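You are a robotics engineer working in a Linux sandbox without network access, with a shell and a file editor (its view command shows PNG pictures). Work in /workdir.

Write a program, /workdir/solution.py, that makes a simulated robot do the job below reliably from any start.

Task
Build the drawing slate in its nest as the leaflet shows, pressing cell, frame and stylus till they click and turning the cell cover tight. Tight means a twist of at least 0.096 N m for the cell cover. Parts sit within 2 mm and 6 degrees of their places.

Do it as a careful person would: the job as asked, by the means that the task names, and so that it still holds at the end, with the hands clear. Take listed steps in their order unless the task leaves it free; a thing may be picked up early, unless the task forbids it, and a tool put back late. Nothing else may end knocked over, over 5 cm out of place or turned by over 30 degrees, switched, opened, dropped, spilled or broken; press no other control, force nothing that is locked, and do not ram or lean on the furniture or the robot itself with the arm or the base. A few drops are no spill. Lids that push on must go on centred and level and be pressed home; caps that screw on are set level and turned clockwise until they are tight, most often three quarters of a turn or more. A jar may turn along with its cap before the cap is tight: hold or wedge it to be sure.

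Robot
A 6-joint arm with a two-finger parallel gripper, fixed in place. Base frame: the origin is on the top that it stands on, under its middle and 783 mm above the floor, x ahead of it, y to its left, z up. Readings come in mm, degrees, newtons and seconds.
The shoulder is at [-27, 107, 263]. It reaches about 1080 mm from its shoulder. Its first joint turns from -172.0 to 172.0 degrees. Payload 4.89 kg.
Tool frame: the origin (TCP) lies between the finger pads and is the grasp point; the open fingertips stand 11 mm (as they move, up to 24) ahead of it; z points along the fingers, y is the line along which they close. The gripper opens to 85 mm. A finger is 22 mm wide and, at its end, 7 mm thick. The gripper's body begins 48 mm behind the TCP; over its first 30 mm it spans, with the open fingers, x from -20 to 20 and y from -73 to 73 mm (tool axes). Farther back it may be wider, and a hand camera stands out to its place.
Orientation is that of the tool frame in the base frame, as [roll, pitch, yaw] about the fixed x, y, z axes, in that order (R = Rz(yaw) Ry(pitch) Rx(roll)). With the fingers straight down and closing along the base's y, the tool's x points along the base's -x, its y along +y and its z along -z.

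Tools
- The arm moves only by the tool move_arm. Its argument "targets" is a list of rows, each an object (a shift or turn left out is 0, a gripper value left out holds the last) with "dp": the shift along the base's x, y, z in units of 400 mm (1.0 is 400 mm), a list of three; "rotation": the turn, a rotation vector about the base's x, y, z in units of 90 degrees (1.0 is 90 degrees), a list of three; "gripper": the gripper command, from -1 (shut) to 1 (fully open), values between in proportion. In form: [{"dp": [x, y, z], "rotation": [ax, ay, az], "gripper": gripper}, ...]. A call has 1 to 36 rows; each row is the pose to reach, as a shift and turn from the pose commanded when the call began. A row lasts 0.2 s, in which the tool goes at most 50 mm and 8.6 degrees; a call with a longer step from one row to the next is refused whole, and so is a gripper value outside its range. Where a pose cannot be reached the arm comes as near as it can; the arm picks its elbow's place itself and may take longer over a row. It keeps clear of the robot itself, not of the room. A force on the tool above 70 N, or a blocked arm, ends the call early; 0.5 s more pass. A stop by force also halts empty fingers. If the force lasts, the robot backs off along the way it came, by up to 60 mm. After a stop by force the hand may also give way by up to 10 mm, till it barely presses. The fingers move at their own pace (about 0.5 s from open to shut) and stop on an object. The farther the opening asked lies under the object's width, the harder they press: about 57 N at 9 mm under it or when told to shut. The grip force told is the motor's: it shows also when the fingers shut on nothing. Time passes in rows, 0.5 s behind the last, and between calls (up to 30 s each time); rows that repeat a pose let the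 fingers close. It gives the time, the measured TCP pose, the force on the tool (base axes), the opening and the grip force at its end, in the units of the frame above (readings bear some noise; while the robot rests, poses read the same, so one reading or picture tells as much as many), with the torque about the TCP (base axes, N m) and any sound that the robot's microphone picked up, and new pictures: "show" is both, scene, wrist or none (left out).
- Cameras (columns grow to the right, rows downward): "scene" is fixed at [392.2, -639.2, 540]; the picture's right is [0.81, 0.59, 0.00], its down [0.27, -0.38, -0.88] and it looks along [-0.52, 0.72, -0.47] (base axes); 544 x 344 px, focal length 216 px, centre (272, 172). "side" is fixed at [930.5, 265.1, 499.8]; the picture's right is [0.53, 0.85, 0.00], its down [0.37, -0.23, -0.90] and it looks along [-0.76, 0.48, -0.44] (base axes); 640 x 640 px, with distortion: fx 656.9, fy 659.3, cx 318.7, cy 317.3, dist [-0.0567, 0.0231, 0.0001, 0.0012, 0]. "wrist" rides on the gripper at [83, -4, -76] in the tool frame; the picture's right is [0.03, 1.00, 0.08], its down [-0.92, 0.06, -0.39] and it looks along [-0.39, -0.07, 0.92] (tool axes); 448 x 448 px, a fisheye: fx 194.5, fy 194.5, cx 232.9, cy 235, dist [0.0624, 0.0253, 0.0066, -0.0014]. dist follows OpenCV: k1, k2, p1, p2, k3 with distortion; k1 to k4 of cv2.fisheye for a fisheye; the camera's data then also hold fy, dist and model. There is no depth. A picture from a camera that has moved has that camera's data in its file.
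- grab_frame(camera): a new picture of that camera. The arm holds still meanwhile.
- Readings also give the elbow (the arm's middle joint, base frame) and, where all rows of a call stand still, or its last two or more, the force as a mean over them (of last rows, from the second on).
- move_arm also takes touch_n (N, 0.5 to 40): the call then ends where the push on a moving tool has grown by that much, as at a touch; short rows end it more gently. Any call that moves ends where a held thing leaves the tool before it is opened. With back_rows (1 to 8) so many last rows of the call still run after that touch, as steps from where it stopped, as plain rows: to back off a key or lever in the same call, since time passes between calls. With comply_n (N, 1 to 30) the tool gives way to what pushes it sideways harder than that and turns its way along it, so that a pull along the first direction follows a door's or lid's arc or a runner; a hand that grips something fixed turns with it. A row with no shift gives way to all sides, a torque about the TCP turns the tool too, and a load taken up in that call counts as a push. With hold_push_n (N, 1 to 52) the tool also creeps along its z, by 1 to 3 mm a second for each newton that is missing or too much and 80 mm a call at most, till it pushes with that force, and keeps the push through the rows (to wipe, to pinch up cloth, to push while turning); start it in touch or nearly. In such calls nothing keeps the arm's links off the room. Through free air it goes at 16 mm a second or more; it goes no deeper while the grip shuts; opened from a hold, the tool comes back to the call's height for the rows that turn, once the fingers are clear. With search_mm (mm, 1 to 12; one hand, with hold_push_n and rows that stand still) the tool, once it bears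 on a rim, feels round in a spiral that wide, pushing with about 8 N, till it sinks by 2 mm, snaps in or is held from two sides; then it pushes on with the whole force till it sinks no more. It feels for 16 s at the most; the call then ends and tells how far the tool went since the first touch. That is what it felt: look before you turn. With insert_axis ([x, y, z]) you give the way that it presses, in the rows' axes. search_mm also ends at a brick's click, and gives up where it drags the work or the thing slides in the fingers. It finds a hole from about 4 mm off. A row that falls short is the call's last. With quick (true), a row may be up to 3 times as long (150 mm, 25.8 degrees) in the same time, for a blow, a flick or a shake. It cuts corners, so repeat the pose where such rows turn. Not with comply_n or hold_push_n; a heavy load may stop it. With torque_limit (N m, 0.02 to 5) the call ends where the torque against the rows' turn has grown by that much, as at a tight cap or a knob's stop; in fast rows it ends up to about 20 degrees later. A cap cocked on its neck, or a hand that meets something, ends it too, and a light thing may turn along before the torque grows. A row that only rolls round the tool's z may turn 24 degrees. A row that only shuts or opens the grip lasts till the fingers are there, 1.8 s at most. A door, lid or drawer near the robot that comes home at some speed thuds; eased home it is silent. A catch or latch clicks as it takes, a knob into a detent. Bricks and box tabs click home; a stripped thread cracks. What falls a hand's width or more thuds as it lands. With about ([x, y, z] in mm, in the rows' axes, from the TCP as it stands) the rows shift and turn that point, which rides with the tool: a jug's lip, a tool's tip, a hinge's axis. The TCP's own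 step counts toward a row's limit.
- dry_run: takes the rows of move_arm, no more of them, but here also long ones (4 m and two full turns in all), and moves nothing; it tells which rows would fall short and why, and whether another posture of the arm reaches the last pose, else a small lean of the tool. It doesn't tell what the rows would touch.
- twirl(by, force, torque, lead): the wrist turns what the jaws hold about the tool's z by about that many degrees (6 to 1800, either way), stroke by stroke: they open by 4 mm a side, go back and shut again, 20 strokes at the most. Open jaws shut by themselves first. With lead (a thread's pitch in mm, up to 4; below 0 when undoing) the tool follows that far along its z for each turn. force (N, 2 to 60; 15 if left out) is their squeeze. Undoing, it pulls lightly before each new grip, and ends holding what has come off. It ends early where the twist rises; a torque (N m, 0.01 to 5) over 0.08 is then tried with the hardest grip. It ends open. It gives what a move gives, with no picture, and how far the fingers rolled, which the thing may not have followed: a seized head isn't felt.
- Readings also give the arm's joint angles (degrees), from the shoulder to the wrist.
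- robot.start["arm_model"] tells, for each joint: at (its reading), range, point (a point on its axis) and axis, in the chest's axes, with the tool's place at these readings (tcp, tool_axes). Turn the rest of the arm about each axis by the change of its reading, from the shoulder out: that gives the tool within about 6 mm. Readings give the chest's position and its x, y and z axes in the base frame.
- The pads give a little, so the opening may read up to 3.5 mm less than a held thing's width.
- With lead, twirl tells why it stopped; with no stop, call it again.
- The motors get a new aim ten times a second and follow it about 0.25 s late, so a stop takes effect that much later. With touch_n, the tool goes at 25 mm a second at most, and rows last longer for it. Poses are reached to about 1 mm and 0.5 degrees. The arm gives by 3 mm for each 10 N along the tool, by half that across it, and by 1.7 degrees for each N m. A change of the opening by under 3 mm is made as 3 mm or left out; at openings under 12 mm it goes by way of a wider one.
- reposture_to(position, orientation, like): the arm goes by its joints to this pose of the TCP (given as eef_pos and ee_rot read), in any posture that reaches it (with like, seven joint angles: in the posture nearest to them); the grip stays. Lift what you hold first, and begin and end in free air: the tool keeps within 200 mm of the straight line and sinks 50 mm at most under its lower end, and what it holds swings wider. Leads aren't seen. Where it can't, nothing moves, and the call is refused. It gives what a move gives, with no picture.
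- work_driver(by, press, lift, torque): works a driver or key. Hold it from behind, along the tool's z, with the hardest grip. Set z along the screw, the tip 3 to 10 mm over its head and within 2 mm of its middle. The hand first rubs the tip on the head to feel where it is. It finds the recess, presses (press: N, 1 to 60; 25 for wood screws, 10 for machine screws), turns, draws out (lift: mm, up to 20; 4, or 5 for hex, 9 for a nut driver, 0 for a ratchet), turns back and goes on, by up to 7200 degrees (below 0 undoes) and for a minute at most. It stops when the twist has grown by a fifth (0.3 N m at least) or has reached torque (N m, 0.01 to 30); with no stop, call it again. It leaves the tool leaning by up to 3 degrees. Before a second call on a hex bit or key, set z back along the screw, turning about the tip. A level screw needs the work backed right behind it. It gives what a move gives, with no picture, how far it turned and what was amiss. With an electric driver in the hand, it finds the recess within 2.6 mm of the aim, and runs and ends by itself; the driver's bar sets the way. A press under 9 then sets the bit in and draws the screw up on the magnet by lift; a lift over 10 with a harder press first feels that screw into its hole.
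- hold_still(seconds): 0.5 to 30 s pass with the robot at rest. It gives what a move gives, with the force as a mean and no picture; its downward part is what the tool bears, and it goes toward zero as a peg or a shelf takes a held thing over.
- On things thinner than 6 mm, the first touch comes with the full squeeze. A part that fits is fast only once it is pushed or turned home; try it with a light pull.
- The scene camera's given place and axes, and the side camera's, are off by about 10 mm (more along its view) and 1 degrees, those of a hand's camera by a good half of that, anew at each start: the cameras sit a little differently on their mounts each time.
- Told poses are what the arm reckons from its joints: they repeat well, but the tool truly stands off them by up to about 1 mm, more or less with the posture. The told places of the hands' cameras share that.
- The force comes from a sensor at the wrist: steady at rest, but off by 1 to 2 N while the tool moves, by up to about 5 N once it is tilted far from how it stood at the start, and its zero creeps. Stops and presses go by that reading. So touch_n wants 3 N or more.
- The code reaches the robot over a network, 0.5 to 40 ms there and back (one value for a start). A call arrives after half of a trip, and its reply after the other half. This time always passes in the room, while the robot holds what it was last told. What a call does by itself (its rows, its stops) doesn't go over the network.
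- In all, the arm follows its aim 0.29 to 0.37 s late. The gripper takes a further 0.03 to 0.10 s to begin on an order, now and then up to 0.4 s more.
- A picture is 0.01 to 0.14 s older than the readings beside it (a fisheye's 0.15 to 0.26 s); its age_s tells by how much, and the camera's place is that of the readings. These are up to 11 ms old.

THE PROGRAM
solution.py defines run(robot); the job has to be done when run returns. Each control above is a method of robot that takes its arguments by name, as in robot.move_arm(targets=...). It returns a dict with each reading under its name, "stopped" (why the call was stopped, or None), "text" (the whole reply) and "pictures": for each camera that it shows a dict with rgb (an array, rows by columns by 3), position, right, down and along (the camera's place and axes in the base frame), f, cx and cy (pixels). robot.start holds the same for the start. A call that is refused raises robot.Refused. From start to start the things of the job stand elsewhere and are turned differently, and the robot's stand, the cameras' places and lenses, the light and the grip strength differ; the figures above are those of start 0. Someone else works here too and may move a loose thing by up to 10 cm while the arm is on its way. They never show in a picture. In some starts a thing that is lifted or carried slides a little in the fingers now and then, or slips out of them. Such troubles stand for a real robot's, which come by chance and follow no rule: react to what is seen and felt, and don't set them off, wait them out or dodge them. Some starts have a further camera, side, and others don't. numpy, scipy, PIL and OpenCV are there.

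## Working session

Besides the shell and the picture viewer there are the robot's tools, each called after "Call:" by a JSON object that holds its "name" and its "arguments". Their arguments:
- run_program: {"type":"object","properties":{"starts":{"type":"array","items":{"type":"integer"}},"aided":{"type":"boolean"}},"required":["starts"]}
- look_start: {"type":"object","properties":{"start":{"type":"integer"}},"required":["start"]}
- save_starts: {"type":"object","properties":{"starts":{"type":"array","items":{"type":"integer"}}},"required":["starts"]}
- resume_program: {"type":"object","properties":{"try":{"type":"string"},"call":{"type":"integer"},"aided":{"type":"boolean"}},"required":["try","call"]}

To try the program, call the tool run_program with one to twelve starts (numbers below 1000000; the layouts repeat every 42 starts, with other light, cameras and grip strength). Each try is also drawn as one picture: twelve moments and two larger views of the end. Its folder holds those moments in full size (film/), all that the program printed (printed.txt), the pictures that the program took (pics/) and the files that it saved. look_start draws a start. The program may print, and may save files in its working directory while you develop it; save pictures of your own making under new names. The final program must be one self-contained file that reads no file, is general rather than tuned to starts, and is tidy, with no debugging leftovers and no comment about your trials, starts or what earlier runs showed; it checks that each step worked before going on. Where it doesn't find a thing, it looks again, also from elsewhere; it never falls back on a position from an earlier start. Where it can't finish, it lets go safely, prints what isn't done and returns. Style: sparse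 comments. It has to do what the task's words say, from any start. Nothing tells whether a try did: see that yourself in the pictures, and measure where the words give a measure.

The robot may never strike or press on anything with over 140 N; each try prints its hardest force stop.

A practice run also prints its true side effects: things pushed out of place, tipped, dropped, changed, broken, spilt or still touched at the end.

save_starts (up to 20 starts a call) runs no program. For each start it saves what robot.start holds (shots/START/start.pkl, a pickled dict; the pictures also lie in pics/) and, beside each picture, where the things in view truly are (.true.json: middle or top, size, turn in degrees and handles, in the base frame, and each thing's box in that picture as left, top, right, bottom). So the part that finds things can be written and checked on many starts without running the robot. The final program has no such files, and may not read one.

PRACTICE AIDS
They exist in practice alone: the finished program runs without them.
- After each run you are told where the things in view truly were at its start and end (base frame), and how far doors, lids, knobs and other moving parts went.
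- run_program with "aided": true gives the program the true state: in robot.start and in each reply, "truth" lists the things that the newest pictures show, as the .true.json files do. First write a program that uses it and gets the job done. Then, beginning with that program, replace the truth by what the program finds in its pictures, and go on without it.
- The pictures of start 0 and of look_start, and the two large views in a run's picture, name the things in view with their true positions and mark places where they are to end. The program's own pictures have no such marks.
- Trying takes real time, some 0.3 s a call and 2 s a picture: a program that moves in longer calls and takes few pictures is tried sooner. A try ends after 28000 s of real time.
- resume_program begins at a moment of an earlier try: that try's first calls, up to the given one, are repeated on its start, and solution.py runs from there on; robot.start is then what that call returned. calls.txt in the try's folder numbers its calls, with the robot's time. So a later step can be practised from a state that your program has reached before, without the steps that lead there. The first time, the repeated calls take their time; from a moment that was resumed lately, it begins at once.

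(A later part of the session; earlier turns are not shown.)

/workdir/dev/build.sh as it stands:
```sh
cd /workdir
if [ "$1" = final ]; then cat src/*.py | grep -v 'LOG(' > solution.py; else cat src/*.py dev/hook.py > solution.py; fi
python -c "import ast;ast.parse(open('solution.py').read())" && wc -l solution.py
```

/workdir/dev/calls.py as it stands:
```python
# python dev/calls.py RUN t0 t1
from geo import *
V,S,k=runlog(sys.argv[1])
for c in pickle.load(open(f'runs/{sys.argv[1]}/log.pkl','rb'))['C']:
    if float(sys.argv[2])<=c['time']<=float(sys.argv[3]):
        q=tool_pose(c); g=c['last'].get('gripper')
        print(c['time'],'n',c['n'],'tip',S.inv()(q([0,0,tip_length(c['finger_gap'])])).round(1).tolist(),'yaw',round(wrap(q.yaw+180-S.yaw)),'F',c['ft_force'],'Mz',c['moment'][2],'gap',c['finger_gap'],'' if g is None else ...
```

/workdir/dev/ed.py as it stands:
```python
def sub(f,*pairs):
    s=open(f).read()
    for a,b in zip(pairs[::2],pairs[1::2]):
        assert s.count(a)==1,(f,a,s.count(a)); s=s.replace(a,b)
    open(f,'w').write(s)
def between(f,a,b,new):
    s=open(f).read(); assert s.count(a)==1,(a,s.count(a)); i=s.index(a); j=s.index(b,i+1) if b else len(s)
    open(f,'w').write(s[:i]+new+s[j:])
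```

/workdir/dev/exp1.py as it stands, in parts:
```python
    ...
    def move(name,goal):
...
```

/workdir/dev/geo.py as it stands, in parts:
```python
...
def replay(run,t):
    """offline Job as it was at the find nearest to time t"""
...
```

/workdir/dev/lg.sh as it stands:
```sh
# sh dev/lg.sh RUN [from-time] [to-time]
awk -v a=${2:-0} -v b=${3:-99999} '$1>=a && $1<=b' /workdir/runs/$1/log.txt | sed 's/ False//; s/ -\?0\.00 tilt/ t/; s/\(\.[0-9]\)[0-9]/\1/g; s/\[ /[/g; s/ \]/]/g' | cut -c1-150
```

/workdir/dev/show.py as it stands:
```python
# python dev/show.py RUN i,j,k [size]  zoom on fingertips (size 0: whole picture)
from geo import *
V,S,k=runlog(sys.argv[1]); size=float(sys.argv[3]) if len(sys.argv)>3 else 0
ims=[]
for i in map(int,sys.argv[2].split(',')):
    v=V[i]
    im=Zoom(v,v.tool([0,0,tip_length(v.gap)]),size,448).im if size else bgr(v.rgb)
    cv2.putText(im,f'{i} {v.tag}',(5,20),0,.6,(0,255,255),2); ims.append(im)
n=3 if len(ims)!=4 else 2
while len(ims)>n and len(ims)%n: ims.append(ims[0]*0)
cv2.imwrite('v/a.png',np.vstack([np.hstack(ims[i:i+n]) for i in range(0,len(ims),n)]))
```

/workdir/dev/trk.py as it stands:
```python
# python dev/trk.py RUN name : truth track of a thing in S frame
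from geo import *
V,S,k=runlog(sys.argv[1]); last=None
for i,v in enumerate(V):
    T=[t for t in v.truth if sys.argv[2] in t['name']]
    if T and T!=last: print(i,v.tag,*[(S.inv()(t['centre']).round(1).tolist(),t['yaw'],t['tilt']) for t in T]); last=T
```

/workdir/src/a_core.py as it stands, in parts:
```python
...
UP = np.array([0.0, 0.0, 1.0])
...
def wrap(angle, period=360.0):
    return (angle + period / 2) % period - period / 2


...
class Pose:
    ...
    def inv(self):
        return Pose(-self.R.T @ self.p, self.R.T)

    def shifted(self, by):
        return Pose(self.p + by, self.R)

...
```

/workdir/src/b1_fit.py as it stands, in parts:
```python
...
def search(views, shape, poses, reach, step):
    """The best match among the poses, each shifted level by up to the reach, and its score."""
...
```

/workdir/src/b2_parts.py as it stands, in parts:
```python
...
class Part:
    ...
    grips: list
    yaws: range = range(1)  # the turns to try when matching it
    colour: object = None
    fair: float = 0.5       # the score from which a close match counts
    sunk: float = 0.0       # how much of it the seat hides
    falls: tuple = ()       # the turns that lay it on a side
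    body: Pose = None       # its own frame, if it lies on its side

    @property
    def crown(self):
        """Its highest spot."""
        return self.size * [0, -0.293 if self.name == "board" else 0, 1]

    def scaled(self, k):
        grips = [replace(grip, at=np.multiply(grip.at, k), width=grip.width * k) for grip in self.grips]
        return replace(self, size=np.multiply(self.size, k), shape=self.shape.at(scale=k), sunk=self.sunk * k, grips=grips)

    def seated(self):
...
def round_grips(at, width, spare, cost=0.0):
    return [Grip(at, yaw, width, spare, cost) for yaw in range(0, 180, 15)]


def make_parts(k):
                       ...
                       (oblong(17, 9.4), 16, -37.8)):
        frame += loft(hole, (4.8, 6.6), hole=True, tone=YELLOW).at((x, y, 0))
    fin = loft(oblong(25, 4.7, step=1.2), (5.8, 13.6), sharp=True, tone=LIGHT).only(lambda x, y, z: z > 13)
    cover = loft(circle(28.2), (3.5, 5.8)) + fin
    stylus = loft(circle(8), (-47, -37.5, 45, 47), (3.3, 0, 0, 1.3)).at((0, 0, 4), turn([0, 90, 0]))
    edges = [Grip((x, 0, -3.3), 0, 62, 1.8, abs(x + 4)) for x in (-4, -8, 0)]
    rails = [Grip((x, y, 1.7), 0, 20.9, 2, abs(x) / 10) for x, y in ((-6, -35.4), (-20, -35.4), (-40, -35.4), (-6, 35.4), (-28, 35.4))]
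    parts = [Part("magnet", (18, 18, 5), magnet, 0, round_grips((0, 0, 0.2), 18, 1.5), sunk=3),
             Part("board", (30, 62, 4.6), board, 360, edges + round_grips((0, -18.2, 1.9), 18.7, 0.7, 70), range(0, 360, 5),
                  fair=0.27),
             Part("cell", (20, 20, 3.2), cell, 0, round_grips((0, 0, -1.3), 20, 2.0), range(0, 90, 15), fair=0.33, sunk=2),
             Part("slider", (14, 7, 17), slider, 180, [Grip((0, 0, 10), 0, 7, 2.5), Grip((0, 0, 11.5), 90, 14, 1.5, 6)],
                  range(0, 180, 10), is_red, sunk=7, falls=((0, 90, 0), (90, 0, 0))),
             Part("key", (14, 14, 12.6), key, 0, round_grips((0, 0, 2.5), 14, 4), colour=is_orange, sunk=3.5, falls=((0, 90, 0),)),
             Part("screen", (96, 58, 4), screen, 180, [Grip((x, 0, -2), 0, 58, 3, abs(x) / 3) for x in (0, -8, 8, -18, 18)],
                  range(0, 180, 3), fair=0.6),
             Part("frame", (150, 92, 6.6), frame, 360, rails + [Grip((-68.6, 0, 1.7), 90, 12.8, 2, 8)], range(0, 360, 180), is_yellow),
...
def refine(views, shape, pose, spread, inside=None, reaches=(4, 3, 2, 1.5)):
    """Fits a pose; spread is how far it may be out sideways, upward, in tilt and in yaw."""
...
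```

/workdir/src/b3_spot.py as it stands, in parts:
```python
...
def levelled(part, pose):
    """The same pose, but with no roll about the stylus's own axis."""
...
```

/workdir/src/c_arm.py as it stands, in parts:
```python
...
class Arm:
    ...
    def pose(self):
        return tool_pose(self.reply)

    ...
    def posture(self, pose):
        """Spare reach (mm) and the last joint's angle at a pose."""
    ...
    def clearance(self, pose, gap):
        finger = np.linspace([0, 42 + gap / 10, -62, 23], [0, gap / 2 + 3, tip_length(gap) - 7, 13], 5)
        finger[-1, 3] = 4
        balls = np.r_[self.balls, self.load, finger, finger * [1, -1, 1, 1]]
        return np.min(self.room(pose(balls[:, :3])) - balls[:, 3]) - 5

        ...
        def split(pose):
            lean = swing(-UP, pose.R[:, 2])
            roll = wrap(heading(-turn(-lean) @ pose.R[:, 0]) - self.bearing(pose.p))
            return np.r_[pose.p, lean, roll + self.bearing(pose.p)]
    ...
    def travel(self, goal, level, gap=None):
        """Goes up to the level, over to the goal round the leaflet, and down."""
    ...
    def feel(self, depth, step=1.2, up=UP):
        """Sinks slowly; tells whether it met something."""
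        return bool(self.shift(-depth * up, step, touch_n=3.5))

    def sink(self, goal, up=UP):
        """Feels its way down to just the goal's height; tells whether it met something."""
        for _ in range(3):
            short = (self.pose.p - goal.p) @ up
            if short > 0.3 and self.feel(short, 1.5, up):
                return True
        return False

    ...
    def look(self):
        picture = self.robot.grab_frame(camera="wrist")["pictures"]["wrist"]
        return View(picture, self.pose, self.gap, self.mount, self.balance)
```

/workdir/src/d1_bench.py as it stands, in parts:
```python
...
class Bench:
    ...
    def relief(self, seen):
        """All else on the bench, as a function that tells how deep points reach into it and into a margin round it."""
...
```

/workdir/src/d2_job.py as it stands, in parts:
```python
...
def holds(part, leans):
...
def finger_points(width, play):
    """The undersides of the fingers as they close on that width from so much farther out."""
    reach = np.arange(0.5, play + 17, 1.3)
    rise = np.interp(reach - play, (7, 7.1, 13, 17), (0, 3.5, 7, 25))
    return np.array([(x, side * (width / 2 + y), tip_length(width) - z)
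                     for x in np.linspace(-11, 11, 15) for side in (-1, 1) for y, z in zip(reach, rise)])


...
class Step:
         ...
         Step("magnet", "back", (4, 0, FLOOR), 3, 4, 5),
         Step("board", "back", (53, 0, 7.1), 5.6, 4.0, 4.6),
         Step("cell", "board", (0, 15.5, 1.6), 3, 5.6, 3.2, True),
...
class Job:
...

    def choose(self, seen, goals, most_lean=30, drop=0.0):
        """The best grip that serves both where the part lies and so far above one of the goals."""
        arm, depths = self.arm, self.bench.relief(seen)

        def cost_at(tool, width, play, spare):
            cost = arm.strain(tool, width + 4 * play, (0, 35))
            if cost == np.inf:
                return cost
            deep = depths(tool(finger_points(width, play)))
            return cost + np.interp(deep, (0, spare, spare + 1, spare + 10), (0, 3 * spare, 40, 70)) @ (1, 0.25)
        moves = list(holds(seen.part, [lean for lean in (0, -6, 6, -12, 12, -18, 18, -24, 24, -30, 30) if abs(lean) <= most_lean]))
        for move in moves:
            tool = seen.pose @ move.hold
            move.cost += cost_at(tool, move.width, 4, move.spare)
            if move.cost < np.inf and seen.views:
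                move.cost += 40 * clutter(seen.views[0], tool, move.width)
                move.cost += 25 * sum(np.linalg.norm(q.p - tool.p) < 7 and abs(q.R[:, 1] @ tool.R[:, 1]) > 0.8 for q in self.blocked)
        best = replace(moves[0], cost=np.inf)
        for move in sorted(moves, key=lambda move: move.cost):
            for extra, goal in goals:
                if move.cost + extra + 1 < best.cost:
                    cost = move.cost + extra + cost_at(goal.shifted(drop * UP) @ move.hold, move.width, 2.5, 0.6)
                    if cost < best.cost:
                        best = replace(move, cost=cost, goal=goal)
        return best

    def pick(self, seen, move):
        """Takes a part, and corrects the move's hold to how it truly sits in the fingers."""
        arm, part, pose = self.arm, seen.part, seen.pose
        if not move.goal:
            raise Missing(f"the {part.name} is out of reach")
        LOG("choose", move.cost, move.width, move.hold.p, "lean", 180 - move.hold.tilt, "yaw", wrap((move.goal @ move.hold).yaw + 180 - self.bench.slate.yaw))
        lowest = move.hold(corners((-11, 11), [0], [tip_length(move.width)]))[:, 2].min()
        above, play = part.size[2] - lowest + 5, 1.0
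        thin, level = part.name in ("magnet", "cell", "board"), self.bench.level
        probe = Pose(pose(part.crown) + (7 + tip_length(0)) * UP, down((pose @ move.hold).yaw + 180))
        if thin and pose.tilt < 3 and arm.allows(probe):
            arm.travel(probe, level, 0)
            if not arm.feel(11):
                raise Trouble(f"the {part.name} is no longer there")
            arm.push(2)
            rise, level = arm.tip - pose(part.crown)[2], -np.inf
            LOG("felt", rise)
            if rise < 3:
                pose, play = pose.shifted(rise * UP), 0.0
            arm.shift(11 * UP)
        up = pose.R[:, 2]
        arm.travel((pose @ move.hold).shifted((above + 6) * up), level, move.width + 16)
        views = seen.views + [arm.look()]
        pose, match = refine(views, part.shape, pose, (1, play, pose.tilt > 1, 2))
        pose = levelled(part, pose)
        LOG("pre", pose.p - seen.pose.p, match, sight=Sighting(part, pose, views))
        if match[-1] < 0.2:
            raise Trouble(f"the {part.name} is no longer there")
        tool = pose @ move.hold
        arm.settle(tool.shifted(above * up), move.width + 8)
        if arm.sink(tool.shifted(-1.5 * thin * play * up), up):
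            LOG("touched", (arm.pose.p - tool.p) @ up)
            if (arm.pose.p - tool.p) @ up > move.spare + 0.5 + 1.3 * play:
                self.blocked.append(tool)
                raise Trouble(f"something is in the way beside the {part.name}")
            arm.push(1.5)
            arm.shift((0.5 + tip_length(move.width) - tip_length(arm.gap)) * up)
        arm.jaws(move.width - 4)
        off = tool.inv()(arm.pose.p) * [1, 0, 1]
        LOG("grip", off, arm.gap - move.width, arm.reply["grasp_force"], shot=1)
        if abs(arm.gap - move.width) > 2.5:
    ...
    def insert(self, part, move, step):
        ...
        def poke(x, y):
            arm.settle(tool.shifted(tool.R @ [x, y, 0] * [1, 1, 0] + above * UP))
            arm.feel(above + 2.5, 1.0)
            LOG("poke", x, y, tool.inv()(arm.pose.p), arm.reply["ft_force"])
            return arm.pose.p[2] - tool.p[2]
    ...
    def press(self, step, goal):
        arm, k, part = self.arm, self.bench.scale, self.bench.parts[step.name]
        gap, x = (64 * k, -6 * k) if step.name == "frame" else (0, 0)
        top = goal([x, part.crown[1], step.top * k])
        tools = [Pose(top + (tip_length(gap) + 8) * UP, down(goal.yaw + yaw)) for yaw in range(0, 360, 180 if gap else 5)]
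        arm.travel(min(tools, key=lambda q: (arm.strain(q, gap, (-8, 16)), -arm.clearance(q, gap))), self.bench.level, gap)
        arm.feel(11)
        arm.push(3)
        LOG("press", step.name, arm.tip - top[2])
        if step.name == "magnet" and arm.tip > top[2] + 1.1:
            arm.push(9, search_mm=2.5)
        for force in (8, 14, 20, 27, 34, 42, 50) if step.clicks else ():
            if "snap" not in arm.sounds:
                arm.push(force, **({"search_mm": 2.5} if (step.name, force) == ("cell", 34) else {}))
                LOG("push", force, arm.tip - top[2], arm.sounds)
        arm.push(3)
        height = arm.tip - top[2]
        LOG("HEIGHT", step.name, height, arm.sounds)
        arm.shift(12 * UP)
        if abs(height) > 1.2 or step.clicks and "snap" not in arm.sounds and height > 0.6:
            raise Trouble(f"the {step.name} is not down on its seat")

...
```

```bash
cd /workdir && sh dev/lg.sh 031_start2 | grep -E "choose|votes|shelved|touched"; python dev/trk.py 031_start2 leaflet; sh dev/lg.sh 031_start32 190 | grep -vE "CHECK|press|push|felt"; python dev/show.py 031_start32 -3,-2,-1
```

```text
   90 #17 choose 3.3 18.3 [0. 0. 24.5] lean 0.0 yaw -30.0
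  157 #24 choose 2.4 18.3 [0. 0. 24.5] lean 0.0 yaw -30.0
  219 #31 choose 24.7 63.2 [-6.4 0. 15.2] lean 6.0 yaw -0.0
  306 #40 choose 3.5 20.3 [0. 0. 22.9] lean 0.0 yaw -59.9
  377 #47 votes [0.3 2.0] | err [0.3 -0.2 -0.6] -0.6 tilt 90
  377 #47 choose 45.7 14.2 [0. 7.8 27.1] lean 12.0 yaw -90.0
  406 #50 shelved [0.1 -0.2 -0.2] | hand [-2.8 -0.2 -1.4] -90 tilt 90
  444 #63 votes [-0.5 -0.8 -0.7 -0.7 -0.5 0.2 -0.7 -0.3 -0.2 -0.9 -0.8] | err [-0.0 -0.6 -0.9] 179.6 tilt 90
  444 #63 choose 0 14.2 [0. -17.3 23.3] lean 55.0 yaw 90.0
  481 #66 shelved [-1.0 -0.3 0.6] | hand [-5.4 0.4 1.7] -90 tilt 1
  492 #68 choose 4.7 7.1 [0. 0. 34.6] lean 0.0 yaw 0.0
  538 #75 choose 19.0 14.2 [0. 0. 26.9] lean 0.0 yaw 45.0
  590 #82 choose 1.5 59.1 [0. 0. 17.1] lean 0.0 yaw 0.0
  645 #89 choose 4.9 21.3 [-6.1 -36.0 25.9] lean 0.0 yaw 0.0
  735 #98 choose 1.0 28.7 [0. 0. 24.7] lean 0.0 yaw -60.0
  875 #105 choose 17.1 8.1 [12.2 0. 25.2] lean 0.0 yaw -0.0
2  ([328.2, 8.3, 127.2], -40.0, 0)
  196 #29 grip [0.2 -0. -0.2] -0.0 17.7 | hand [0.1 -0.4 -2.0] -90 tilt 0
  201 #30 carried -0.0 | hand [0.8 0.6 -2.6] -89 tilt 1
  212 #30 poke 0 0 [-0. 0.6 -2.8] [-0.9, 0.2, 0.8]
  224 #32 inspect magnet [3.0 0.2 3.0] -86.2 0.0 [0.6 0.5] | err [0.0 -0.5 0.5] t 0
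  234 #32 HEIGHT magnet 0.0 
  243 #34 inspect board [-198.2 -98.3 5.9] 176.5 0.0 [0.6 0.6] | err [0.5 -0.1 -0.2] -0.4 tilt 0
  243 #34 choose 30.9 58.1 [-3.7 0. 16.2] lean 0.0 yaw 21.5
  258 #35 pre [-0.0 -0.0 0.3] [0.6 0.6 0.6] | err [0.5 -0.1 0.0] -0.6 tilt 0
  265 #36 grip [0.1 0. 0.0] 0.2 22.4 | hand [3.4 0.4 -5.2] 1 tilt 0
  272 #37 shelved [-0.3 -0.3 0.4] | hand [3.1 0.0 -5.1] 0 tilt 0
  283 #39 inspect board [-198.2 -98.3 5.9] -158.7 0.0 [0.6 0.6] | err [0.5 -0.1 -0.3] -0.6 tilt 0
  283 #39 choose 9.7 58.1 [-3.7 0. 16.2] lean 0.0 yaw 0.0
  299 #40 pre [-0.2 -0.1 0.3] [0.7 0.6 0.6] | err [0.3 -0.3 0.0] -0.4 tilt 0
  306 #41 grip [0.1 0. -0.6] 0.2 22.6 | hand [-3.5 -0.2 -5.5] -179 tilt 0
  313 #42 carried 0.2 | hand [-4.1 0.5 -4.7] -180 tilt 0
  318 #42 poke 0 0 [-0.1 0.1 0.4] [-0.2, 0.1, 0.5]
  334 #44 inspect board [49.5 0.6 5.6] -0.1 0.0 [0.6 0.5] | err [-0.1 -0.1 -0.9] -0.1 tilt 0
  351 #44 HEIGHT board -0.0 
  366 #46 inspect board [50.3 -0.0 5.4] -0.0 0.0 [0.6 0.4] | err [0.6 0.6 -1.1] -0.0 tilt 0
  378 #48 inspect cell [108.0 -139.7 4.9] -18.1 0.0 [0.8 0.6] | err [-0.0 0.5 -0.5] t 0
  378 #48 choose 2.5 18.7 [0. 0. 23.1] lean 0.0 yaw -60.0
  389 #49 pre [0.0 -0.1 0.4] [0.7 0.6 0.5] | err [-0.0 0.3 -0.] t 0
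  397 #50 grip [-0.0 0. 0.5] -0.2 17.9 | hand [0.6 0.6 -3.2] 46 tilt 0
  404 #51 carried -0.2 | hand [0.8 -0.0 -3.6] 45 tilt 0
  412 #51 poke 0 0 [0.1 -0.3 -4.3] [-0.6, -0.2, 0.7]
  428 #53 inspect cell [49.3 14.4 9.3] -13.2 0.0 [0.9 0.8] | err [0.1 0.5 -0.9] t 0
  446 #53 HEIGHT cell -0.2 snap
  454 #55 inspect slider [-126.6 -192.6 -6.2] 88.7 0.0 [0.8 0.8] | err [0.5 -0.1 0.2] -0.2 tilt 0
  454 #55 choose 1.2 6.5 [0. 0. 33.7] lean 0.0 yaw 0.0
  460 #56 pre [-0.0 0.0 -0.2] [0.8 0.7 0.7] | err [0.4 -0.1 0.0] -0.2 tilt 0
  469 #57 grip [0.1 0. 0.4] -0.2 46.1 | hand [0.4 0.0 1.] -180 tilt 1
  475 #58 carried -0.2 | hand [0.3 0.7 1.] 180 tilt 1
  481 #58 poke 0 0 [-0.1 -0.2 -0.8] [-0.4, -0.7, 1.1]
  493 #60 inspect slider [15.0 -35.1 2.4] -0.3 0.0 [0.6 0.8] | err [1.2 0. -0.4] -0.3 tilt 0
  503 #62 inspect key [102.7 -3.1 -7.8] 0.6 0.0 [0.7 0.7] True | err [0.3 -0.2 0.1] -93.3 tilt 90
  503 #62 votes [1.0 -0.0] | err [0.3 -0.2 0.1] -93.3 tilt 90
```

View /workdir/v/a.png

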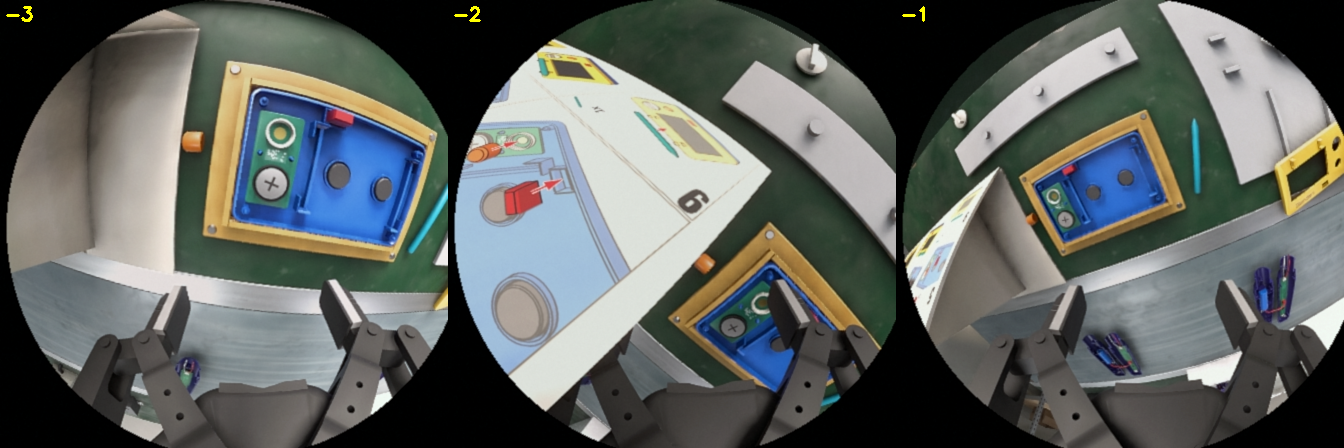

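```bash
cd /workdir && cat > dev/t.py <<'EOF'
from geo import *
job,seen,V=replay('031_start32',503); arm=job.arm; S=job.bench.slate
print(S.inv()(job.bench.to_leaflet.inv().p), wrap(job.bench.to_leaflet.inv().yaw-S.yaw))
d=job.bench.relief(seen)
for m in holds(seen.part,(0,-18,-24,-30,-36,-42,30)):
    t=seen.pose@m.hold
    if abs(wrap(t.yaw-S.yaw,180))<10 and m.cost<35: print(round(wrap(t.yaw+180-S.yaw)),round(180-t.tilt),round(m.cost),[round(arm.clearance(t.shifted(r*UP),m.width+16)) for r in (0,35)],np.round(arm.posture(t)),d(t(finger_points(m.width,4))))
EOF
python dev/t.py; sh dev/lg.sh 031_start32 130 200 | grep -B6 TROU
```

```text
[112.43 -91.4   -7.98] 0.0
1 0 0 [-35, -35] [45. -4.] [2.68 2.94]
1 18 21 [-20, -19] [114.  -4.] [-0.61 -0.12]
1 24 24 [-11, -15] [135.  -4.] [-1.84 -1.2 ]
1 30 27 [-2, -3] [154.  -4.] [-2.26 -2.22]
1 36 30 [10, 5] [168.  -4.] [-2.26 -2.26]
1 42 33 [16, 7] [179.  -3.] [-2.26 -2.26]
1 30 27 [-47, -47] [-95.  -3.] [-2.25 -2.25]
-179 0 0 [-35, -35] [ 45. 176.] [2.68 2.94]
-179 18 21 [-49, -47] [-35. 177.] [-1.32 -0.83]
-179 24 24 [-46, -45] [-65. 177.] [-2.25 -2.21]
-179 30 27 [-47, -47] [-95. 177.] [-2.25 -2.25]
-179 36 30 [-46, -47] [-124.  177.] [-2.25 -2.25]
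-179 42 33 [-47, -48] [-152.  178.] [-2.25 -2.25]
-179 30 27 [-26, -33] [154. 176.] [-2.26 -2.22]
  147 #22 press magnet 0.3
  149 #22 HEIGHT magnet 0.3 
  157 #24 inspect magnet [-80.6 -140.9 5.6] -86.0 0.0 [0.8 0.4] | err [0.1 0.2 -0.2] t 0
  157 #24 choose 1.2 16.8 [0. 0. 24.5] lean 0.0 yaw 0.0
  166 #24 felt 0.2
  169 #25 pre [-0.0 -0. 0.2] [0.9 0.4 0.0] | err [12.1 1.2 6.9] t 0
  169 #25 TROUBLE magnet the magnet is no longer there
```

```bash
cd /workdir && python dev/calls.py 031_start32 157 170; python dev/trk.py 031_start32 magnet | head -8; python dev/show.py 031_start32 23,25,26
```

```text
158.3 n 3 tip [-81.3, -141.1, 49.3] yaw -16 F [-0.3, 0.0, -0.4] Mz 0.01 gap 84.8  0.1   
162.1 n 14 tip [-81.4, -140.8, 17.0] yaw -86 F [-0.1, -0.1, 0.0] Mz 0.02 gap 0.0 0.0 33.4   
164.4 n 10 tip [-81.4, -140.8, 10.6] yaw -86 F [0.5, -0.9, 0.8] Mz 0.01 gap 0.0  33.4 {'touch_n': 3.5} stopped in row 9: the force on the tool changed by as much a 
166.3 n 6 tip [-81.4, -140.8, 10.6] yaw -86 F [0.2, -0.8, 0.8] Mz 0.02 gap 0.0  33.4 {'hold_push_n': 2}  
167.1 n 1 tip [-81.5, -140.7, 20.8] yaw -86 F [-0.3, -0.4, -0.7] Mz 0.0 gap 0.0  33.2   
169.2 n 5 tip [-80.3, -141.6, 22.5] yaw -86 F [-0.2, -0.4, -0.4] Mz 0.0 gap 32.7 32.9 0.0   
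0  ([-80.9, -140.8, 8.3], 96.0, 0) ([15.8, -147.2, 8.1], -103.0, 0)
20 magnet:carried ([-80.9, -140.8, 8.3], 96.0, 0) ([-38.4, -0.5, 17.9], -17.0, 0)
21  ([-80.9, -140.8, 8.3], 96.0, 0) ([-37.5, 0.5, 4.9], -17.0, 0)
25  ([-82.7, -128.9, 1.2], 90.0, 0) ([-37.5, 0.5, 4.9], -17.0, 0)
29 magnet:grip ([-83.7, -129.0, 1.2], 90.0, 0) ([-37.5, 0.5, 4.9], -17.0, 0)
30 magnet:carried ([2.5, 1.3, 18.8], 177.0, 1) ([-37.5, 0.5, 4.9], -17.0, 0)
31  ([3.6, 0.3, 4.8], 177.0, 0) ([-37.5, 0.5, 4.9], -17.0, 0)
52  ([2.6, 0.3, 4.8], 177.0, 0) ([-38.5, -0.6, 4.9], -17.0, 0)
```

View /workdir/v/a.png

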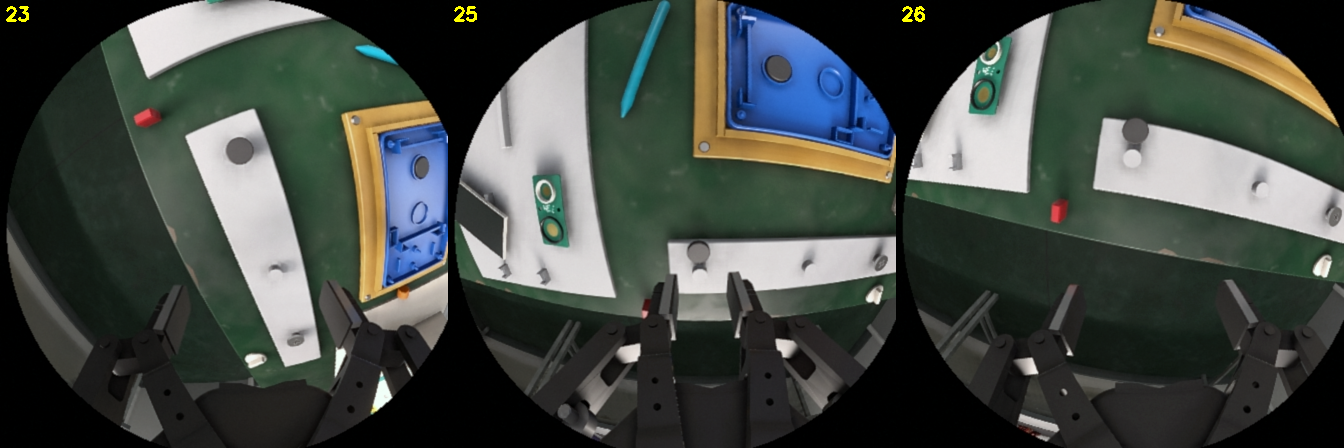

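```bash
cd /workdir && grep -h -B2 " felt" runs/02[5-9]*/log.txt runs/03*/log.txt | grep -E "inspect|felt" | awk '{if($3=="inspect")n=$4; else print n,$4}' | sort | awk '{a[$1]=a[$1]" "$2} END{for(k in a)print k,a[k]}'
cat > dev/e.py <<'EOF'
from ed import *
f='src/d2_job.py'
between(f,'        above, play = part.size[2] - lowest + 5, 1.0','        pose = levelled(part, pose)','''        above, up = part.size[2] - lowest + 5, pose.R[:, 2]
        arm.travel((pose @ move.hold).shifted((above + 6) * up), self.bench.level, move.width + 16)
        views = seen.views + [arm.look()]
        pose, match = refine(views, part.shape, pose, (1, 1, pose.tilt > 1, 2))
''')
sub(f,"arm.sink(tool.shifted(-1.5 * thin * play * up), up)","arm.sink(tool, up)","move.spare + 0.5 + 1.3 * play","move.spare + 1.8",
'Step("board", "back", (53, 0, 7.1), 5.6, 4.0, 4.6)','Step("board", "back", (53, 0, 7.1), 5.6, 2.7, 4.6)',
"[lean for lean in (0, -6, 6, -12, 12, -18, 18, -24, 24, -30, 30) if abs(lean) <= most_lean]","range(-most_lean, most_lean + 1, 6)",
"def choose(self, seen, goals, most_lean=30,","def choose(self, seen, goals, most_lean=42,",
"arm.feel(above + 2.5, 1.0)","arm.feel(above + 3, 1.0)",
'''        arm, k, part = self.arm, self.bench.scale, self.bench.parts[step.name]
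        gap, x = (64 * k, -6 * k) if step.name == "frame" else (0, 0)
        top = goal([x, part.crown[1], step.top * k])
''','''        arm, k = self.arm, self.bench.scale
        gap, x, y = np.multiply({"frame": (64, -6, 0), "board": (0, 0, -18.2)}.get(step.name, (0, 0, 0)), k)
        top = goal([x, y, step.top * k])
''')
f='src/b2_parts.py'
between(f,'''    @property
    def crown''','    def scaled','')
sub(f,"round_grips((0, -18.2, 1.9), 18.7, 0.7, 70)","round_grips((0, -18.2, 1.2), 18.7, 1.0, 70)")
EOF
python dev/e.py; sh dev/build.sh
```

```text
cell  -0.04 -0.10 -0.25 -0.29 0.02 0.30 0.38 0.48 0.49 0.57 0.64 0.94
board  -0.72 0.33 0.35 0.41 0.57 0.63 0.64 0.75 0.76 0.77 1.27 1.56 1.72 1.79
magnet  -0.05 -0.07 -0.36 -0.58 -0.65 -0.66 -0.69 0.04 0.05 0.10 0.14 0.19 0.23 0.29 0.36 0.44 0.45 0.49 0.51 0.53 0.78 0.86 0.86 1.04 1.18 1.36
1510 solution.py
```

Call:
{"name": "run_program", "arguments": {"starts": [32,16,24,26], "aided": true}}

```text
start 32: the program ran to its end; ended at 941 s after 527 calls; force stops 0; side effects: none; picture: runs/032_start32/film.png
truly, at the start (base frame, mm): round magnet middle [159.0, 689.0, 12.0], turned 96.0 degrees; round magnet middle [172.0, 785.0, 12.0], turned -103.0 degrees; slate circuit board middle [108.0, 575.0, 12.0], turned -97.0 degrees; erase key middle [34.0, 882.0, 3.0], turned 180.0 degrees; lock slider middle [207.0, 640.0, 5.0], turned -5.0 degrees; screen panel middle [106.0, 465.0, 12.0], turned -123.0 degrees; coin cell middle [171.0, 877.0, 11.0], turned -111.0 degrees; slate frame middle [-71.0, 491.0, 10.0], turned -81.0 degrees; cell cover middle [226.0, 913.0, 3.0], turned 21.0 degrees; stylus middle [8.0, 657.0, 1.0], turned 158.0 degrees; slate parts board middle [73.0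, 505.0, 5.0], turned 89.0 degrees
truly, at the end (base frame, mm): round magnet middle [22.0, 742.0, 9.0], turned -178.0 degrees; round magnet middle [24.0, 783.0, 9.0], turned -17.0 degrees; slate circuit board middle [27.0, 829.0, 13.0], turned 86.0 degrees; erase key middle [44.0, 828.0, 19.0], turned -5.0 degrees; lock slider middle [61.0, 792.0, 15.0], turned 86.0 degrees; screen panel middle [23.0, 762.0, 15.0], turned -93.0 degrees; coin cell middle [13.0, 830.0, 14.0], turned -106.0 degrees; slate frame middle [24.0, 779.0, 19.0], turned 86.0 degrees; cell cover middle [13.0, 830.0, 24.0], turned 5.0 degrees; stylus middle [-11.0, 764.0, 25.0], turned 86.0 degrees; slate back middle [24.0, 779.0, 11.0], turned 86.0 degrees; small parts board middle [168.0, 807.0, 3.0], turned 88.0 degrees; slate leaflet middle [37.0, 1107.0, 133.0], turned 86.0 degrees; slate parts board middle [73.0, 505.0, 5.0], turned 89.0 degrees; battery middle [-269.0, 947.0, 7.0], turned -99.0 degrees; front shell middle [-284.0, 904.0, 7.0], turned 79.0 degrees
troubles 0

start 16: the program ran to its end; ended at 528 s after 286 calls; force stops 0; side effects: none; picture: runs/032_start16/film.png
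truly, at the start (base frame, mm): round magnet middle [145.0, 920.0, 13.0], turned 73.0 degrees; round magnet middle [140.0, 813.0, 13.0], turned -79.0 degrees; slate circuit board middle [70.0, 593.0, 14.0], turned -117.0 degrees; erase key middle [76.0, 684.0, 4.0], turned 89.0 degrees; lock slider middle [114.0, 666.0, 6.0], turned -116.0 degrees; screen panel middle [68.0, 477.0, 14.0], turned -84.0 degrees; coin cell middle [137.0, 705.0, 12.0], turned -85.0 degrees; slate frame middle [-98.0, 457.0, 12.0], turned 124.0 degrees; cell cover middle [197.0, 835.0, 4.0], turned 166.0 degrees; stylus middle [0.0, 636.0, 8.0], turned 65.0 degrees; slate parts board middle [31.0, 523.0, 7.0], turned 86.0 degrees; slate back middle [-3.0, 783.0, 13.0], turned 88.0 degrees; small parts board middle [141.0, 835.0, 4.0], turned 88.0 degrees
truly, at the end (base frame, mm): round magnet middle [-3.0, 788.0, 11.0], turned 48.0 degrees; round magnet middle [-3.0, 742.0, 11.0], turned -79.0 degrees; slate circuit board middle [-2.0, 840.0, 15.0], turned 89.0 degrees; erase key middle [76.0, 684.0, 4.0], turned 89.0 degrees; lock slider middle [114.0, 666.0, 6.0], turned -116.0 degrees; screen panel middle [68.0, 477.0, 14.0], turned -84.0 degrees; coin cell middle [101.0, 753.0, -1.0], turned 152.0 degrees; slate frame middle [-98.0, 457.0, 12.0], turned 124.0 degrees; cell cover middle [197.0, 835.0, 4.0], turned 166.0 degrees; stylus middle [0.0, 636.0, 8.0], turned 65.0 degrees; slate back middle [-2.0, 784.0, 13.0], turned 89.0 degrees; small parts board middle [141.0, 835.0, 4.0], turned 89.0 degrees; slate parts board middle [31.0, 523.0, 7.0], turned 86.0 degrees; slate leaflet middle [-7.0, 1094.0, 129.0], turned 89.0 degrees; battery middle [-281.0, 612.0, 7.0], turned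 -88.0 degrees; toy handle number two middle [-292.0, 611.0, 4.0], turned -88.0 degrees
Stopped: the cell was not found. Not done: cell, slider, key, screen, frame, cover, stylus.
troubles 2

start 24: the program ran to its end; ended at 1065 s after 578 calls; force stops 0; side effects: none; picture: runs/032_start24/film.png
truly, at the start (base frame, mm): round magnet middle [573.0, -651.0, 7.0], turned -40.0 degrees; round magnet middle [662.0, -711.0, 7.0], turned 127.0 degrees; slate circuit board middle [405.0, -458.0, 8.0], turned -61.0 degrees; erase key middle [576.0, -410.0, -1.0], turned -127.0 degrees; lock slider middle [607.0, -382.0, -4.0], turned 146.0 degrees; screen panel middle [322.0, -375.0, 8.0], turned -19.0 degrees; coin cell middle [481.0, -594.0, 6.0], turned 137.0 degrees; slate frame middle [477.0, -339.0, 7.0], turned -115.0 degrees; cell cover middle [521.0, -633.0, 5.0], turned -114.0 degrees; stylus middle [498.0, -482.0, -4.0], turned -137.0 degrees; slate parts board middle [375.0, -381.0, 1.0], turned -42.0 degrees
truly, at the end (base frame, mm): round magnet middle [604.0, -481.0, 5.0], turned 13.0 degrees; round magnet middle [637.0, -507.0, 5.0], turned 118.0 degrees; slate circuit board middle [675.0, -537.0, 9.0], turned -37.0 degrees; erase key middle [664.0, -551.0, 15.0], turned 131.0 degrees; lock slider middle [624.0, -544.0, 11.0], turned 142.0 degrees; screen panel middle [620.0, -495.0, 11.0], turned -38.0 degrees; coin cell middle [684.0, -524.0, 10.0], turned 68.0 degrees; slate frame middle [634.0, -505.0, 16.0], turned -38.0 degrees; cell cover middle [684.0, -525.0, 20.0], turned -77.0 degrees; stylus middle [642.0, -466.0, 21.0], turned -38.0 degrees; slate back middle [634.0, -505.0, 6.0], turned -38.0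 degrees; small parts board middle [593.0, -669.0, -2.0], turned -34.0 degrees; slate leaflet middle [897.0, -701.0, 135.0], turned -38.0 degrees; slate parts board middle [375.0, -381.0, 1.0], turned -42.0 degrees; battery middle [939.0, -358.0, 2.0], turned 137.0 degrees; front shell middle [913.0, -321.0, 2.0], turned -45.0 degrees
troubles 0

start 26: the program ran to its end; ended at 820 s after 463 calls; force stops 0; side effects: none; picture: runs/032_start26/film.png
truly, at the start (base frame, mm): round magnet middle [231.0, 866.0, 14.0], turned -116.0 degrees; round magnet middle [215.0, 763.0, 14.0], turned 69.0 degrees; slate circuit board middle [123.0, 541.0, 16.0], turned 77.0 degrees; erase key middle [192.0, 609.0, 6.0], turned -148.0 degrees; lock slider middle [276.0, 855.0, 8.0], turned -166.0 degrees; screen panel middle [101.0, 418.0, 15.0], turned -93.0 degrees; coin cell middle [196.0, 664.0, 13.0], turned -128.0 degrees; slate frame middle [-54.0, 498.0, 15.0], turned -109.0 degrees; cell cover middle [138.0, 696.0, 8.0], turned -128.0 degrees; stylus middle [188.0, 365.0, 9.0], turned -83.0 degrees; slate parts board middle [77.0, 470.0, 8.0], turned 81.0 degrees; small parts board middle [215.0, 789.0, 5.0], turned 81.0 degrees
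truly, at the end (base frame, mm): round magnet middle [72.0, 773.0, 12.0], turned -37.0 degrees; round magnet middle [64.0, 729.0, 12.0], turned 149.0 degrees; slate circuit board middle [81.0, 821.0, 17.0], turned 78.0 degrees; erase key middle [98.0, 817.0, 22.0], turned -175.0 degrees; lock slider middle [112.0, 778.0, 18.0], turned -100.0 degrees; screen panel middle [68.0, 751.0, 18.0], turned -100.0 degrees; coin cell middle [65.0, 825.0, 18.0], turned -84.0 degrees; slate frame middle [71.0, 769.0, 23.0], turned 80.0 degrees; cell cover middle [65.0, 825.0, 28.0], turned -87.0 degrees; stylus middle [31.0, 757.0, 29.0], turned 80.0 degrees; slate back middle [71.0, 769.0, 14.0], turned 80.0 degrees; small parts board middle [215.0, 789.0, 5.0], turned 81.0 degrees; slate leaflet middle [107.0, 1091.0, 123.0], turned 79.0 degrees; slate parts board middle [77.0, 470.0, 8.0], turned 81.0 degrees; front shell middle [-221.0, 928.0, 9.0], turned 73.0 degrees; battery middle [-202.0, 969.0, 9.0], turned -105.0 degrees
troubles 0
```

```bash
cd /workdir && sh dev/lg.sh 032_start16 190 | grep -vE "CHECK|push"; python dev/trk.py 032_start16 leaflet;  python dev/trk.py 032_start16 coin; for s in 24 26 32; do python dev/trk.py 032_start$s leaflet; done
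```

```text
  197 #30 inspect board [-188.8 -76.9 5.6] 155.1 0.0 [0.8 0.7] | err [-0.3 0.1 -0.6] 0.7 tilt 0
  197 #30 choose 47.4 64.8 [-4.1 0. 14.2] lean 0.0 yaw -49.8
  203 #31 pre [0.0 0.0 0.1] [0.8 0.7 0.7] | err [-0.3 0.1 -0.5] 0.7 tilt 0
  214 #32 grip [0.1 -0. 0.4] 0.3 21.6 | hand [3.9 -0.2 -6.7] 0 tilt 0
  221 #33 shelved [0.4 0.0 0.3] | hand [4.1 -0.1 -7.5] 0 tilt 0
  233 #35 inspect board [-188.9 -77.0 5.8] 130.3 0.0 [0.7 0.6] | err [-0.3 -0.0 -0.4] -0.0 tilt 0
  233 #35 choose 26.1 64.8 [-4.8 0. 15.5] lean 12.0 yaw -0.0
  240 #36 pre [0. -0.0 0.2] [0.7 0.6 0.6] | err [-0.3 -0.1 -0.1] -0.1 tilt 0
  248 #37 grip [-0.3 0. 0.1] 0.3 21.3 | hand [-1.3 0.0 -4.1] -180 tilt 0
  255 #38 carried 0.3 | hand [-2.3 -0.0 -4.2] -180 tilt 0
  264 #38 poke 0 0 [0.1 0.1 0.3] [0.5, 0.9, -0.1]
  278 #40 inspect board [55.9 0.5 6.2] 0.5 0.0 [0.7 0.6] | err [-0.0 0.5 -0.7] 0.2 tilt 0
  294 #40 press board -0.2
  295 #40 HEIGHT board -0.2 
  312 #42 inspect board [56.0 0.0 7.1] 0.6 0.0 [0.6 0.5] | err [0.4 -0.3 0.0] 0.2 tilt 0
  319 #44 inspect cell [-75.1 -141.1 4.5] -83.1 0.0 [0.9 0.8] | err [-0.5 0.2 -0.5] t 0
  319 #44 choose 10.0 20.9 [-4.7 -1.2 23.2] lean 6.0 yaw -59.4
  323 #45 pre [0. -0.0 0.2] [0.9 0.8 0.7] | err [-0.5 0.1 -0.3] t 0
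  330 #46 grip [-0.0 -0. 0.1] -0.4 16.9 | hand [-3.0 0.1 -2.7] 75 tilt 0
  334 #46 TROUBLE cell stopped in row 4: the held thing left the tool; the commanded pose is now the measured one
  345 #49 inspect cell [-42.7 -102.6 -8.3] -23.2 0.0 [0.9 0.7] | err [-0.2 0.4 -0.3] t 0
  345 #49 choose 26.3 20.9 [-3. 5.2 22.8] lean 0.0 yaw 120.6
  350 #50 pre [-0. -0.0 0.1] [0.9 0.7 0.8] | err [-0.2 0.4 -0.2] t 0
  358 #51 grip [-0.2 0. -1.7] -0.1 20.6 | hand [-6.0 0.0 -1.5] 150 tilt 0
  364 #51 TROUBLE cell stopped in row 21: the held thing left the tool; the commanded pose is now the measured one
  375 #54 inspect cell [60.5 -196.0 1.5] -11.6 0.0 [0.3 0.2] | err [93.6 86.5 9.3] t 180
1  ([310.2, 11.8, 123.4], 89.0, 0)
0  ([-75.3, -141.7, 6.8], -85.0, 0)
46 cell:grip ([-75.3, -141.7, 6.8], -84.0, 0)
47  ([-43.3, -102.9, -6.3], -25.0, 0)
51 cell:grip ([-42.3, -102.9, -6.3], -24.0, 0)
52  ([-28.2, -104.6, -6.3], 152.0, 180)
2  ([327.7, 8.2, 134.5], -38.0, 0)
1  ([324.1, 21.8, 117.2], 79.0, 0)
2  ([328.1, 8.6, 128.4], 86.0, 0)
```

```bash
cd /workdir && cat > dev/slides.py <<'EOF'
import glob,re,sys,numpy as np
n=0
for f in sorted(glob.glob('/workdir/runs/*/log.txt')):
    if int(f.split('/')[-2][:3])<int(sys.argv[1]): continue
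    g=None
    for l in open(f):
        w=l.split()
        if len(w)<3: continue
        if w[2]=='inspect': name=w[3]
        m=re.search(r'hand \[(.*?)\] (\S+) tilt (\S+)',l)
        if m:
            h=np.array(m[1].split()+[m[2],m[3]],float)
            if w[2]=='grip': g=h; force=l.split('|')[0].split()[-1]
            elif g is not None:
                d=h-g; d[3]=(d[3]+180)%360-180; n+=1
                if abs(d[:3]).max()>1.5 or (abs(d[3:]).max()>4 and g[4]<45): print(f.split('/')[-2],w[0],name,d.round(1),force)
                g=None
        if 'left the tool' in l and g is not None: print(f.split('/')[-2],w[0],name,'LEFT',g,force,l.split('stopped')[1][:12])
print(n,'carries')
EOF
python dev/slides.py 20; python dev/calls.py 032_start16 329 335; python dev/calls.py 032_start16 357 365
```

```text
023_start3 241 board LEFT [ -2.14   0.54  -3.57 180.     0.  ] 37.50  in row 22: 
023_start3 491 board [-0.8  0.  -0.2 -3.  -6. ] 31.40
024_start1 372 board [  0.   -0.3  -0.1   0.  -16. ] 41.00
025_start3 199 magnet [  0.    0.5   0.3 -14.  -29. ] 34.40
025_start3 525 key LEFT [ 2.67  0.38 -1.49 97.    0.  ] 33.50  in row 5: t
028_start4 112 magnet [ 0.2 -0.3  0.7 12.   0. ] 16.90
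028_start5 434 slider LEFT [ 0.72 -0.43  0.68  0.    2.  ] 16.70  in row 12: 
028_start5 505 frame [ 0.1  0.4 -0.2  0.  -5. ] 18.80
028_start5 633 frame [ 0.1  0.   4.8 -1.  -2. ] 19.60
028_start6 167 magnet [-0.6  0.2  0.6 10.   0. ] 23.70
029_start16 277 board LEFT [ -5.01  13.69   3.65 137.     3.  ] 16.20  in row 4: t
029_start16 952 frame [ 0.1 -0.4  0.6  1.  -8. ] 17.40
029_start17 111 magnet [ 0.1 -0.3  0.8 12.   0. ] 18.80
029_start17 836 frame [ 0.3  0.5  3.   0.  -1. ] 17.70
029_start17 1044 cover [ 1.9 -0.2  1.8  4.   2. ] 18.50
029_start2 170 magnet [ 0.2 -1.1  2.6  0.   0. ] 18.40
031_start2 183 magnet [ 0.1 -0.1  2.   1.   0. ] 18.90
031_start2 672 frame [ 0.5  0.2 -0.   0.  -8. ] 18.40
032_start16 158 magnet [-0.1 -0.1 -0.2 -8.   1. ] 16.80
032_start16 334 cell LEFT [-3.09  0.13 -2.71 75.    0.  ] 16.90  in row 4: t
032_start16 364 cell LEFT [-6.04e+00  8.00e-02 -1.54e+00  1.50e+02  0.00e+00] 20.60  in row 21: 
032_start24 767 frame [ 0.9  0.2 -0.3  0.  -5. ] 26.60
032_start26 491 screen [-0.1  0.4  5.1 -1.   0. ] 20.00
032_start26 573 frame [ -0.7   1.3  -0.4  -1.  -10. ] 17.60
032_start26 634 cover [  0.4  -0.4  -0.4  -1.  -12. ] 18.60
032_start32 655 frame [-1.  -0.  -0.1  0.  -9. ] 19.10
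177 carries
330.4 n 3 tip [-76.5, -139.1, 3.8] yaw -68 F [-0.4, 0.2, -0.8] Mz 0.0 gap 20.5 16.9 16.9   
332.2 n 5 tip [-76.4, -139.2, 15.9] yaw -68 F [0.4, 0.0, -0.8] Mz -0.01 gap 20.5  16.8   
333.6 n 9 tip [-5.3, -52.7, 35.4] yaw -63 F [0.4, 0.4, -0.5] Mz 0.0 gap 16.0  0.1  stopped in row 4: the held thing left the tool; the commande 
357.7 n 3 tip [-43.1, -96.9, -7.9] yaw -83 F [-1.5, -1.2, 8.4] Mz -0.02 gap 20.8 16.9 20.6   
359.5 n 5 tip [-43.9, -96.9, 0.1] yaw -83 F [0.4, 0.0, -0.8] Mz -0.02 gap 20.8  20.5   
364.3 n 36 tip [-43.9, -96.9, 35.6] yaw 46 F [0.0, 0.1, -0.9] Mz -0.01 gap 17.2  0.2  stopped in row 21: the held thing left the tool; the command 
```

```bash
cd /workdir && sh dev/lg.sh 032_start26 470 530;  sh dev/lg.sh 029_start2 160 180; sh dev/lg.sh 031_start2 170 195; sh dev/lg.sh 029_start17 820 860; sh dev/lg.sh 028_start5 620 660
```

```text
  475 #60 inspect screen [-338.9 -91.7 4.4] 6.9 0.2 [0.9 0.9] | err [0.2 0.2 -1.8] -0.2 tilt 0
  475 #60 choose 4.3 58.5 [0. 0. 17.2] lean 0.0 yaw 0.0
  477 #61 pre [-0. 0.0 0.1] [0.9 0.9 0.8] | err [0.2 0.2 -1.7] -0.2 tilt 0
  486 #62 grip [0.1 -0. 0.4] 0.2 20.0 | hand [-0.9 0.4 -6.2] 1 tilt 0
  491 #63 carried 0.2 | hand [-1.0 0.8 -1.1] 0 tilt 0
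  494 #63 poke 0 0 [-0.2 0.0 -4.4] [-0.2, 0.2, 0.2]
  504 #63 poke 1.2 0 [0.5 0.5 -7.5] [-0.4, -0.3, 0.9]
  514 #63 poke 0 0 [-0.5 0.6 -7.5] [0.3, -0.2, 0.3]
  524 #65 inspect screen [-18.2 -0.4 7.7] 0.0 0.7 [0.9 0.8] | err [0.1 0.0 -1.9] -0.1 tilt 0
  524 #65 CHECK screen [-0.0 -0.4 -1.2] 0.0 0.6
  164 #26 grip [0.1 0. 0.3] -0.3 18.4 | hand [-0.3 0.4 -3.3] 102 tilt 0
  170 #27 carried -0.3 | hand [-0.1 -0.6 -0.7] 102 tilt 0
  174 #27 poke 0 0 [0.2 0.2 -3.2] [0.4, 0.3, 1.1]
  172 #25 pre [-0.1 0.0 0.4] [0.8 0.6 0.9] | err [-0.0 0.4 -0.3] t 0
  177 #26 grip [-0.5 0. -0.3] -0.3 18.9 | hand [0.2 0.2 -2.3] 101 tilt 0
  183 #27 carried -0.3 | hand [0.2 0.2 -0.3] 102 tilt 0
  188 #27 poke 0 0 [-0.2 0.2 -2.8] [-0.2, -0.3, 0.5]
  820 #123 inspect frame [-262.7 67.3 1.6] -84.0 2.8 [0.7 0.7] | err [0.6 0.2 0.4] 0.3 tilt 3
  820 #123 choose 5.1 20.6 [-5.9 -34.9 25.9] lean 0.0 yaw 0.0
  824 #124 pre [-0.0 0.0 -0.0] [0.7 0.7 0.5] | err [0.6 0.2 0.4] 0.4 tilt 3
  830 #125 grip [-0.1 -0. 0.3] -0.2 17.7 | hand [-6.1 34.8 -4.9] 180 tilt 3
  836 #126 carried -0.2 | hand [-5.8 35.3 -1.9] 180 tilt 2
  846 #126 poke 0 0 [0.1 -0.0 -5.2] [0.2, -0.2, -0.4]
  856 #126 poke 1.2 0 [0.4 -0.2 -5.2] [0.5, -0.2, -0.2]
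  628 #80 grip [0.4 0. 0.5] -0.1 19.6 | hand [-6.5 -36.4 -5.8] -179 tilt 7
  633 #81 carried -0.1 | hand [-6.4 -36.4 -1.0] 180 tilt 5
  649 #81 poke 0 0 [-0.3 -0.1 -8.7] [-1.5, -0.9, 0.0]
  656 #81 poke 1.2 0 [1.0 0.1 -7.2] [-1.1, -0.1, 0.6]
```

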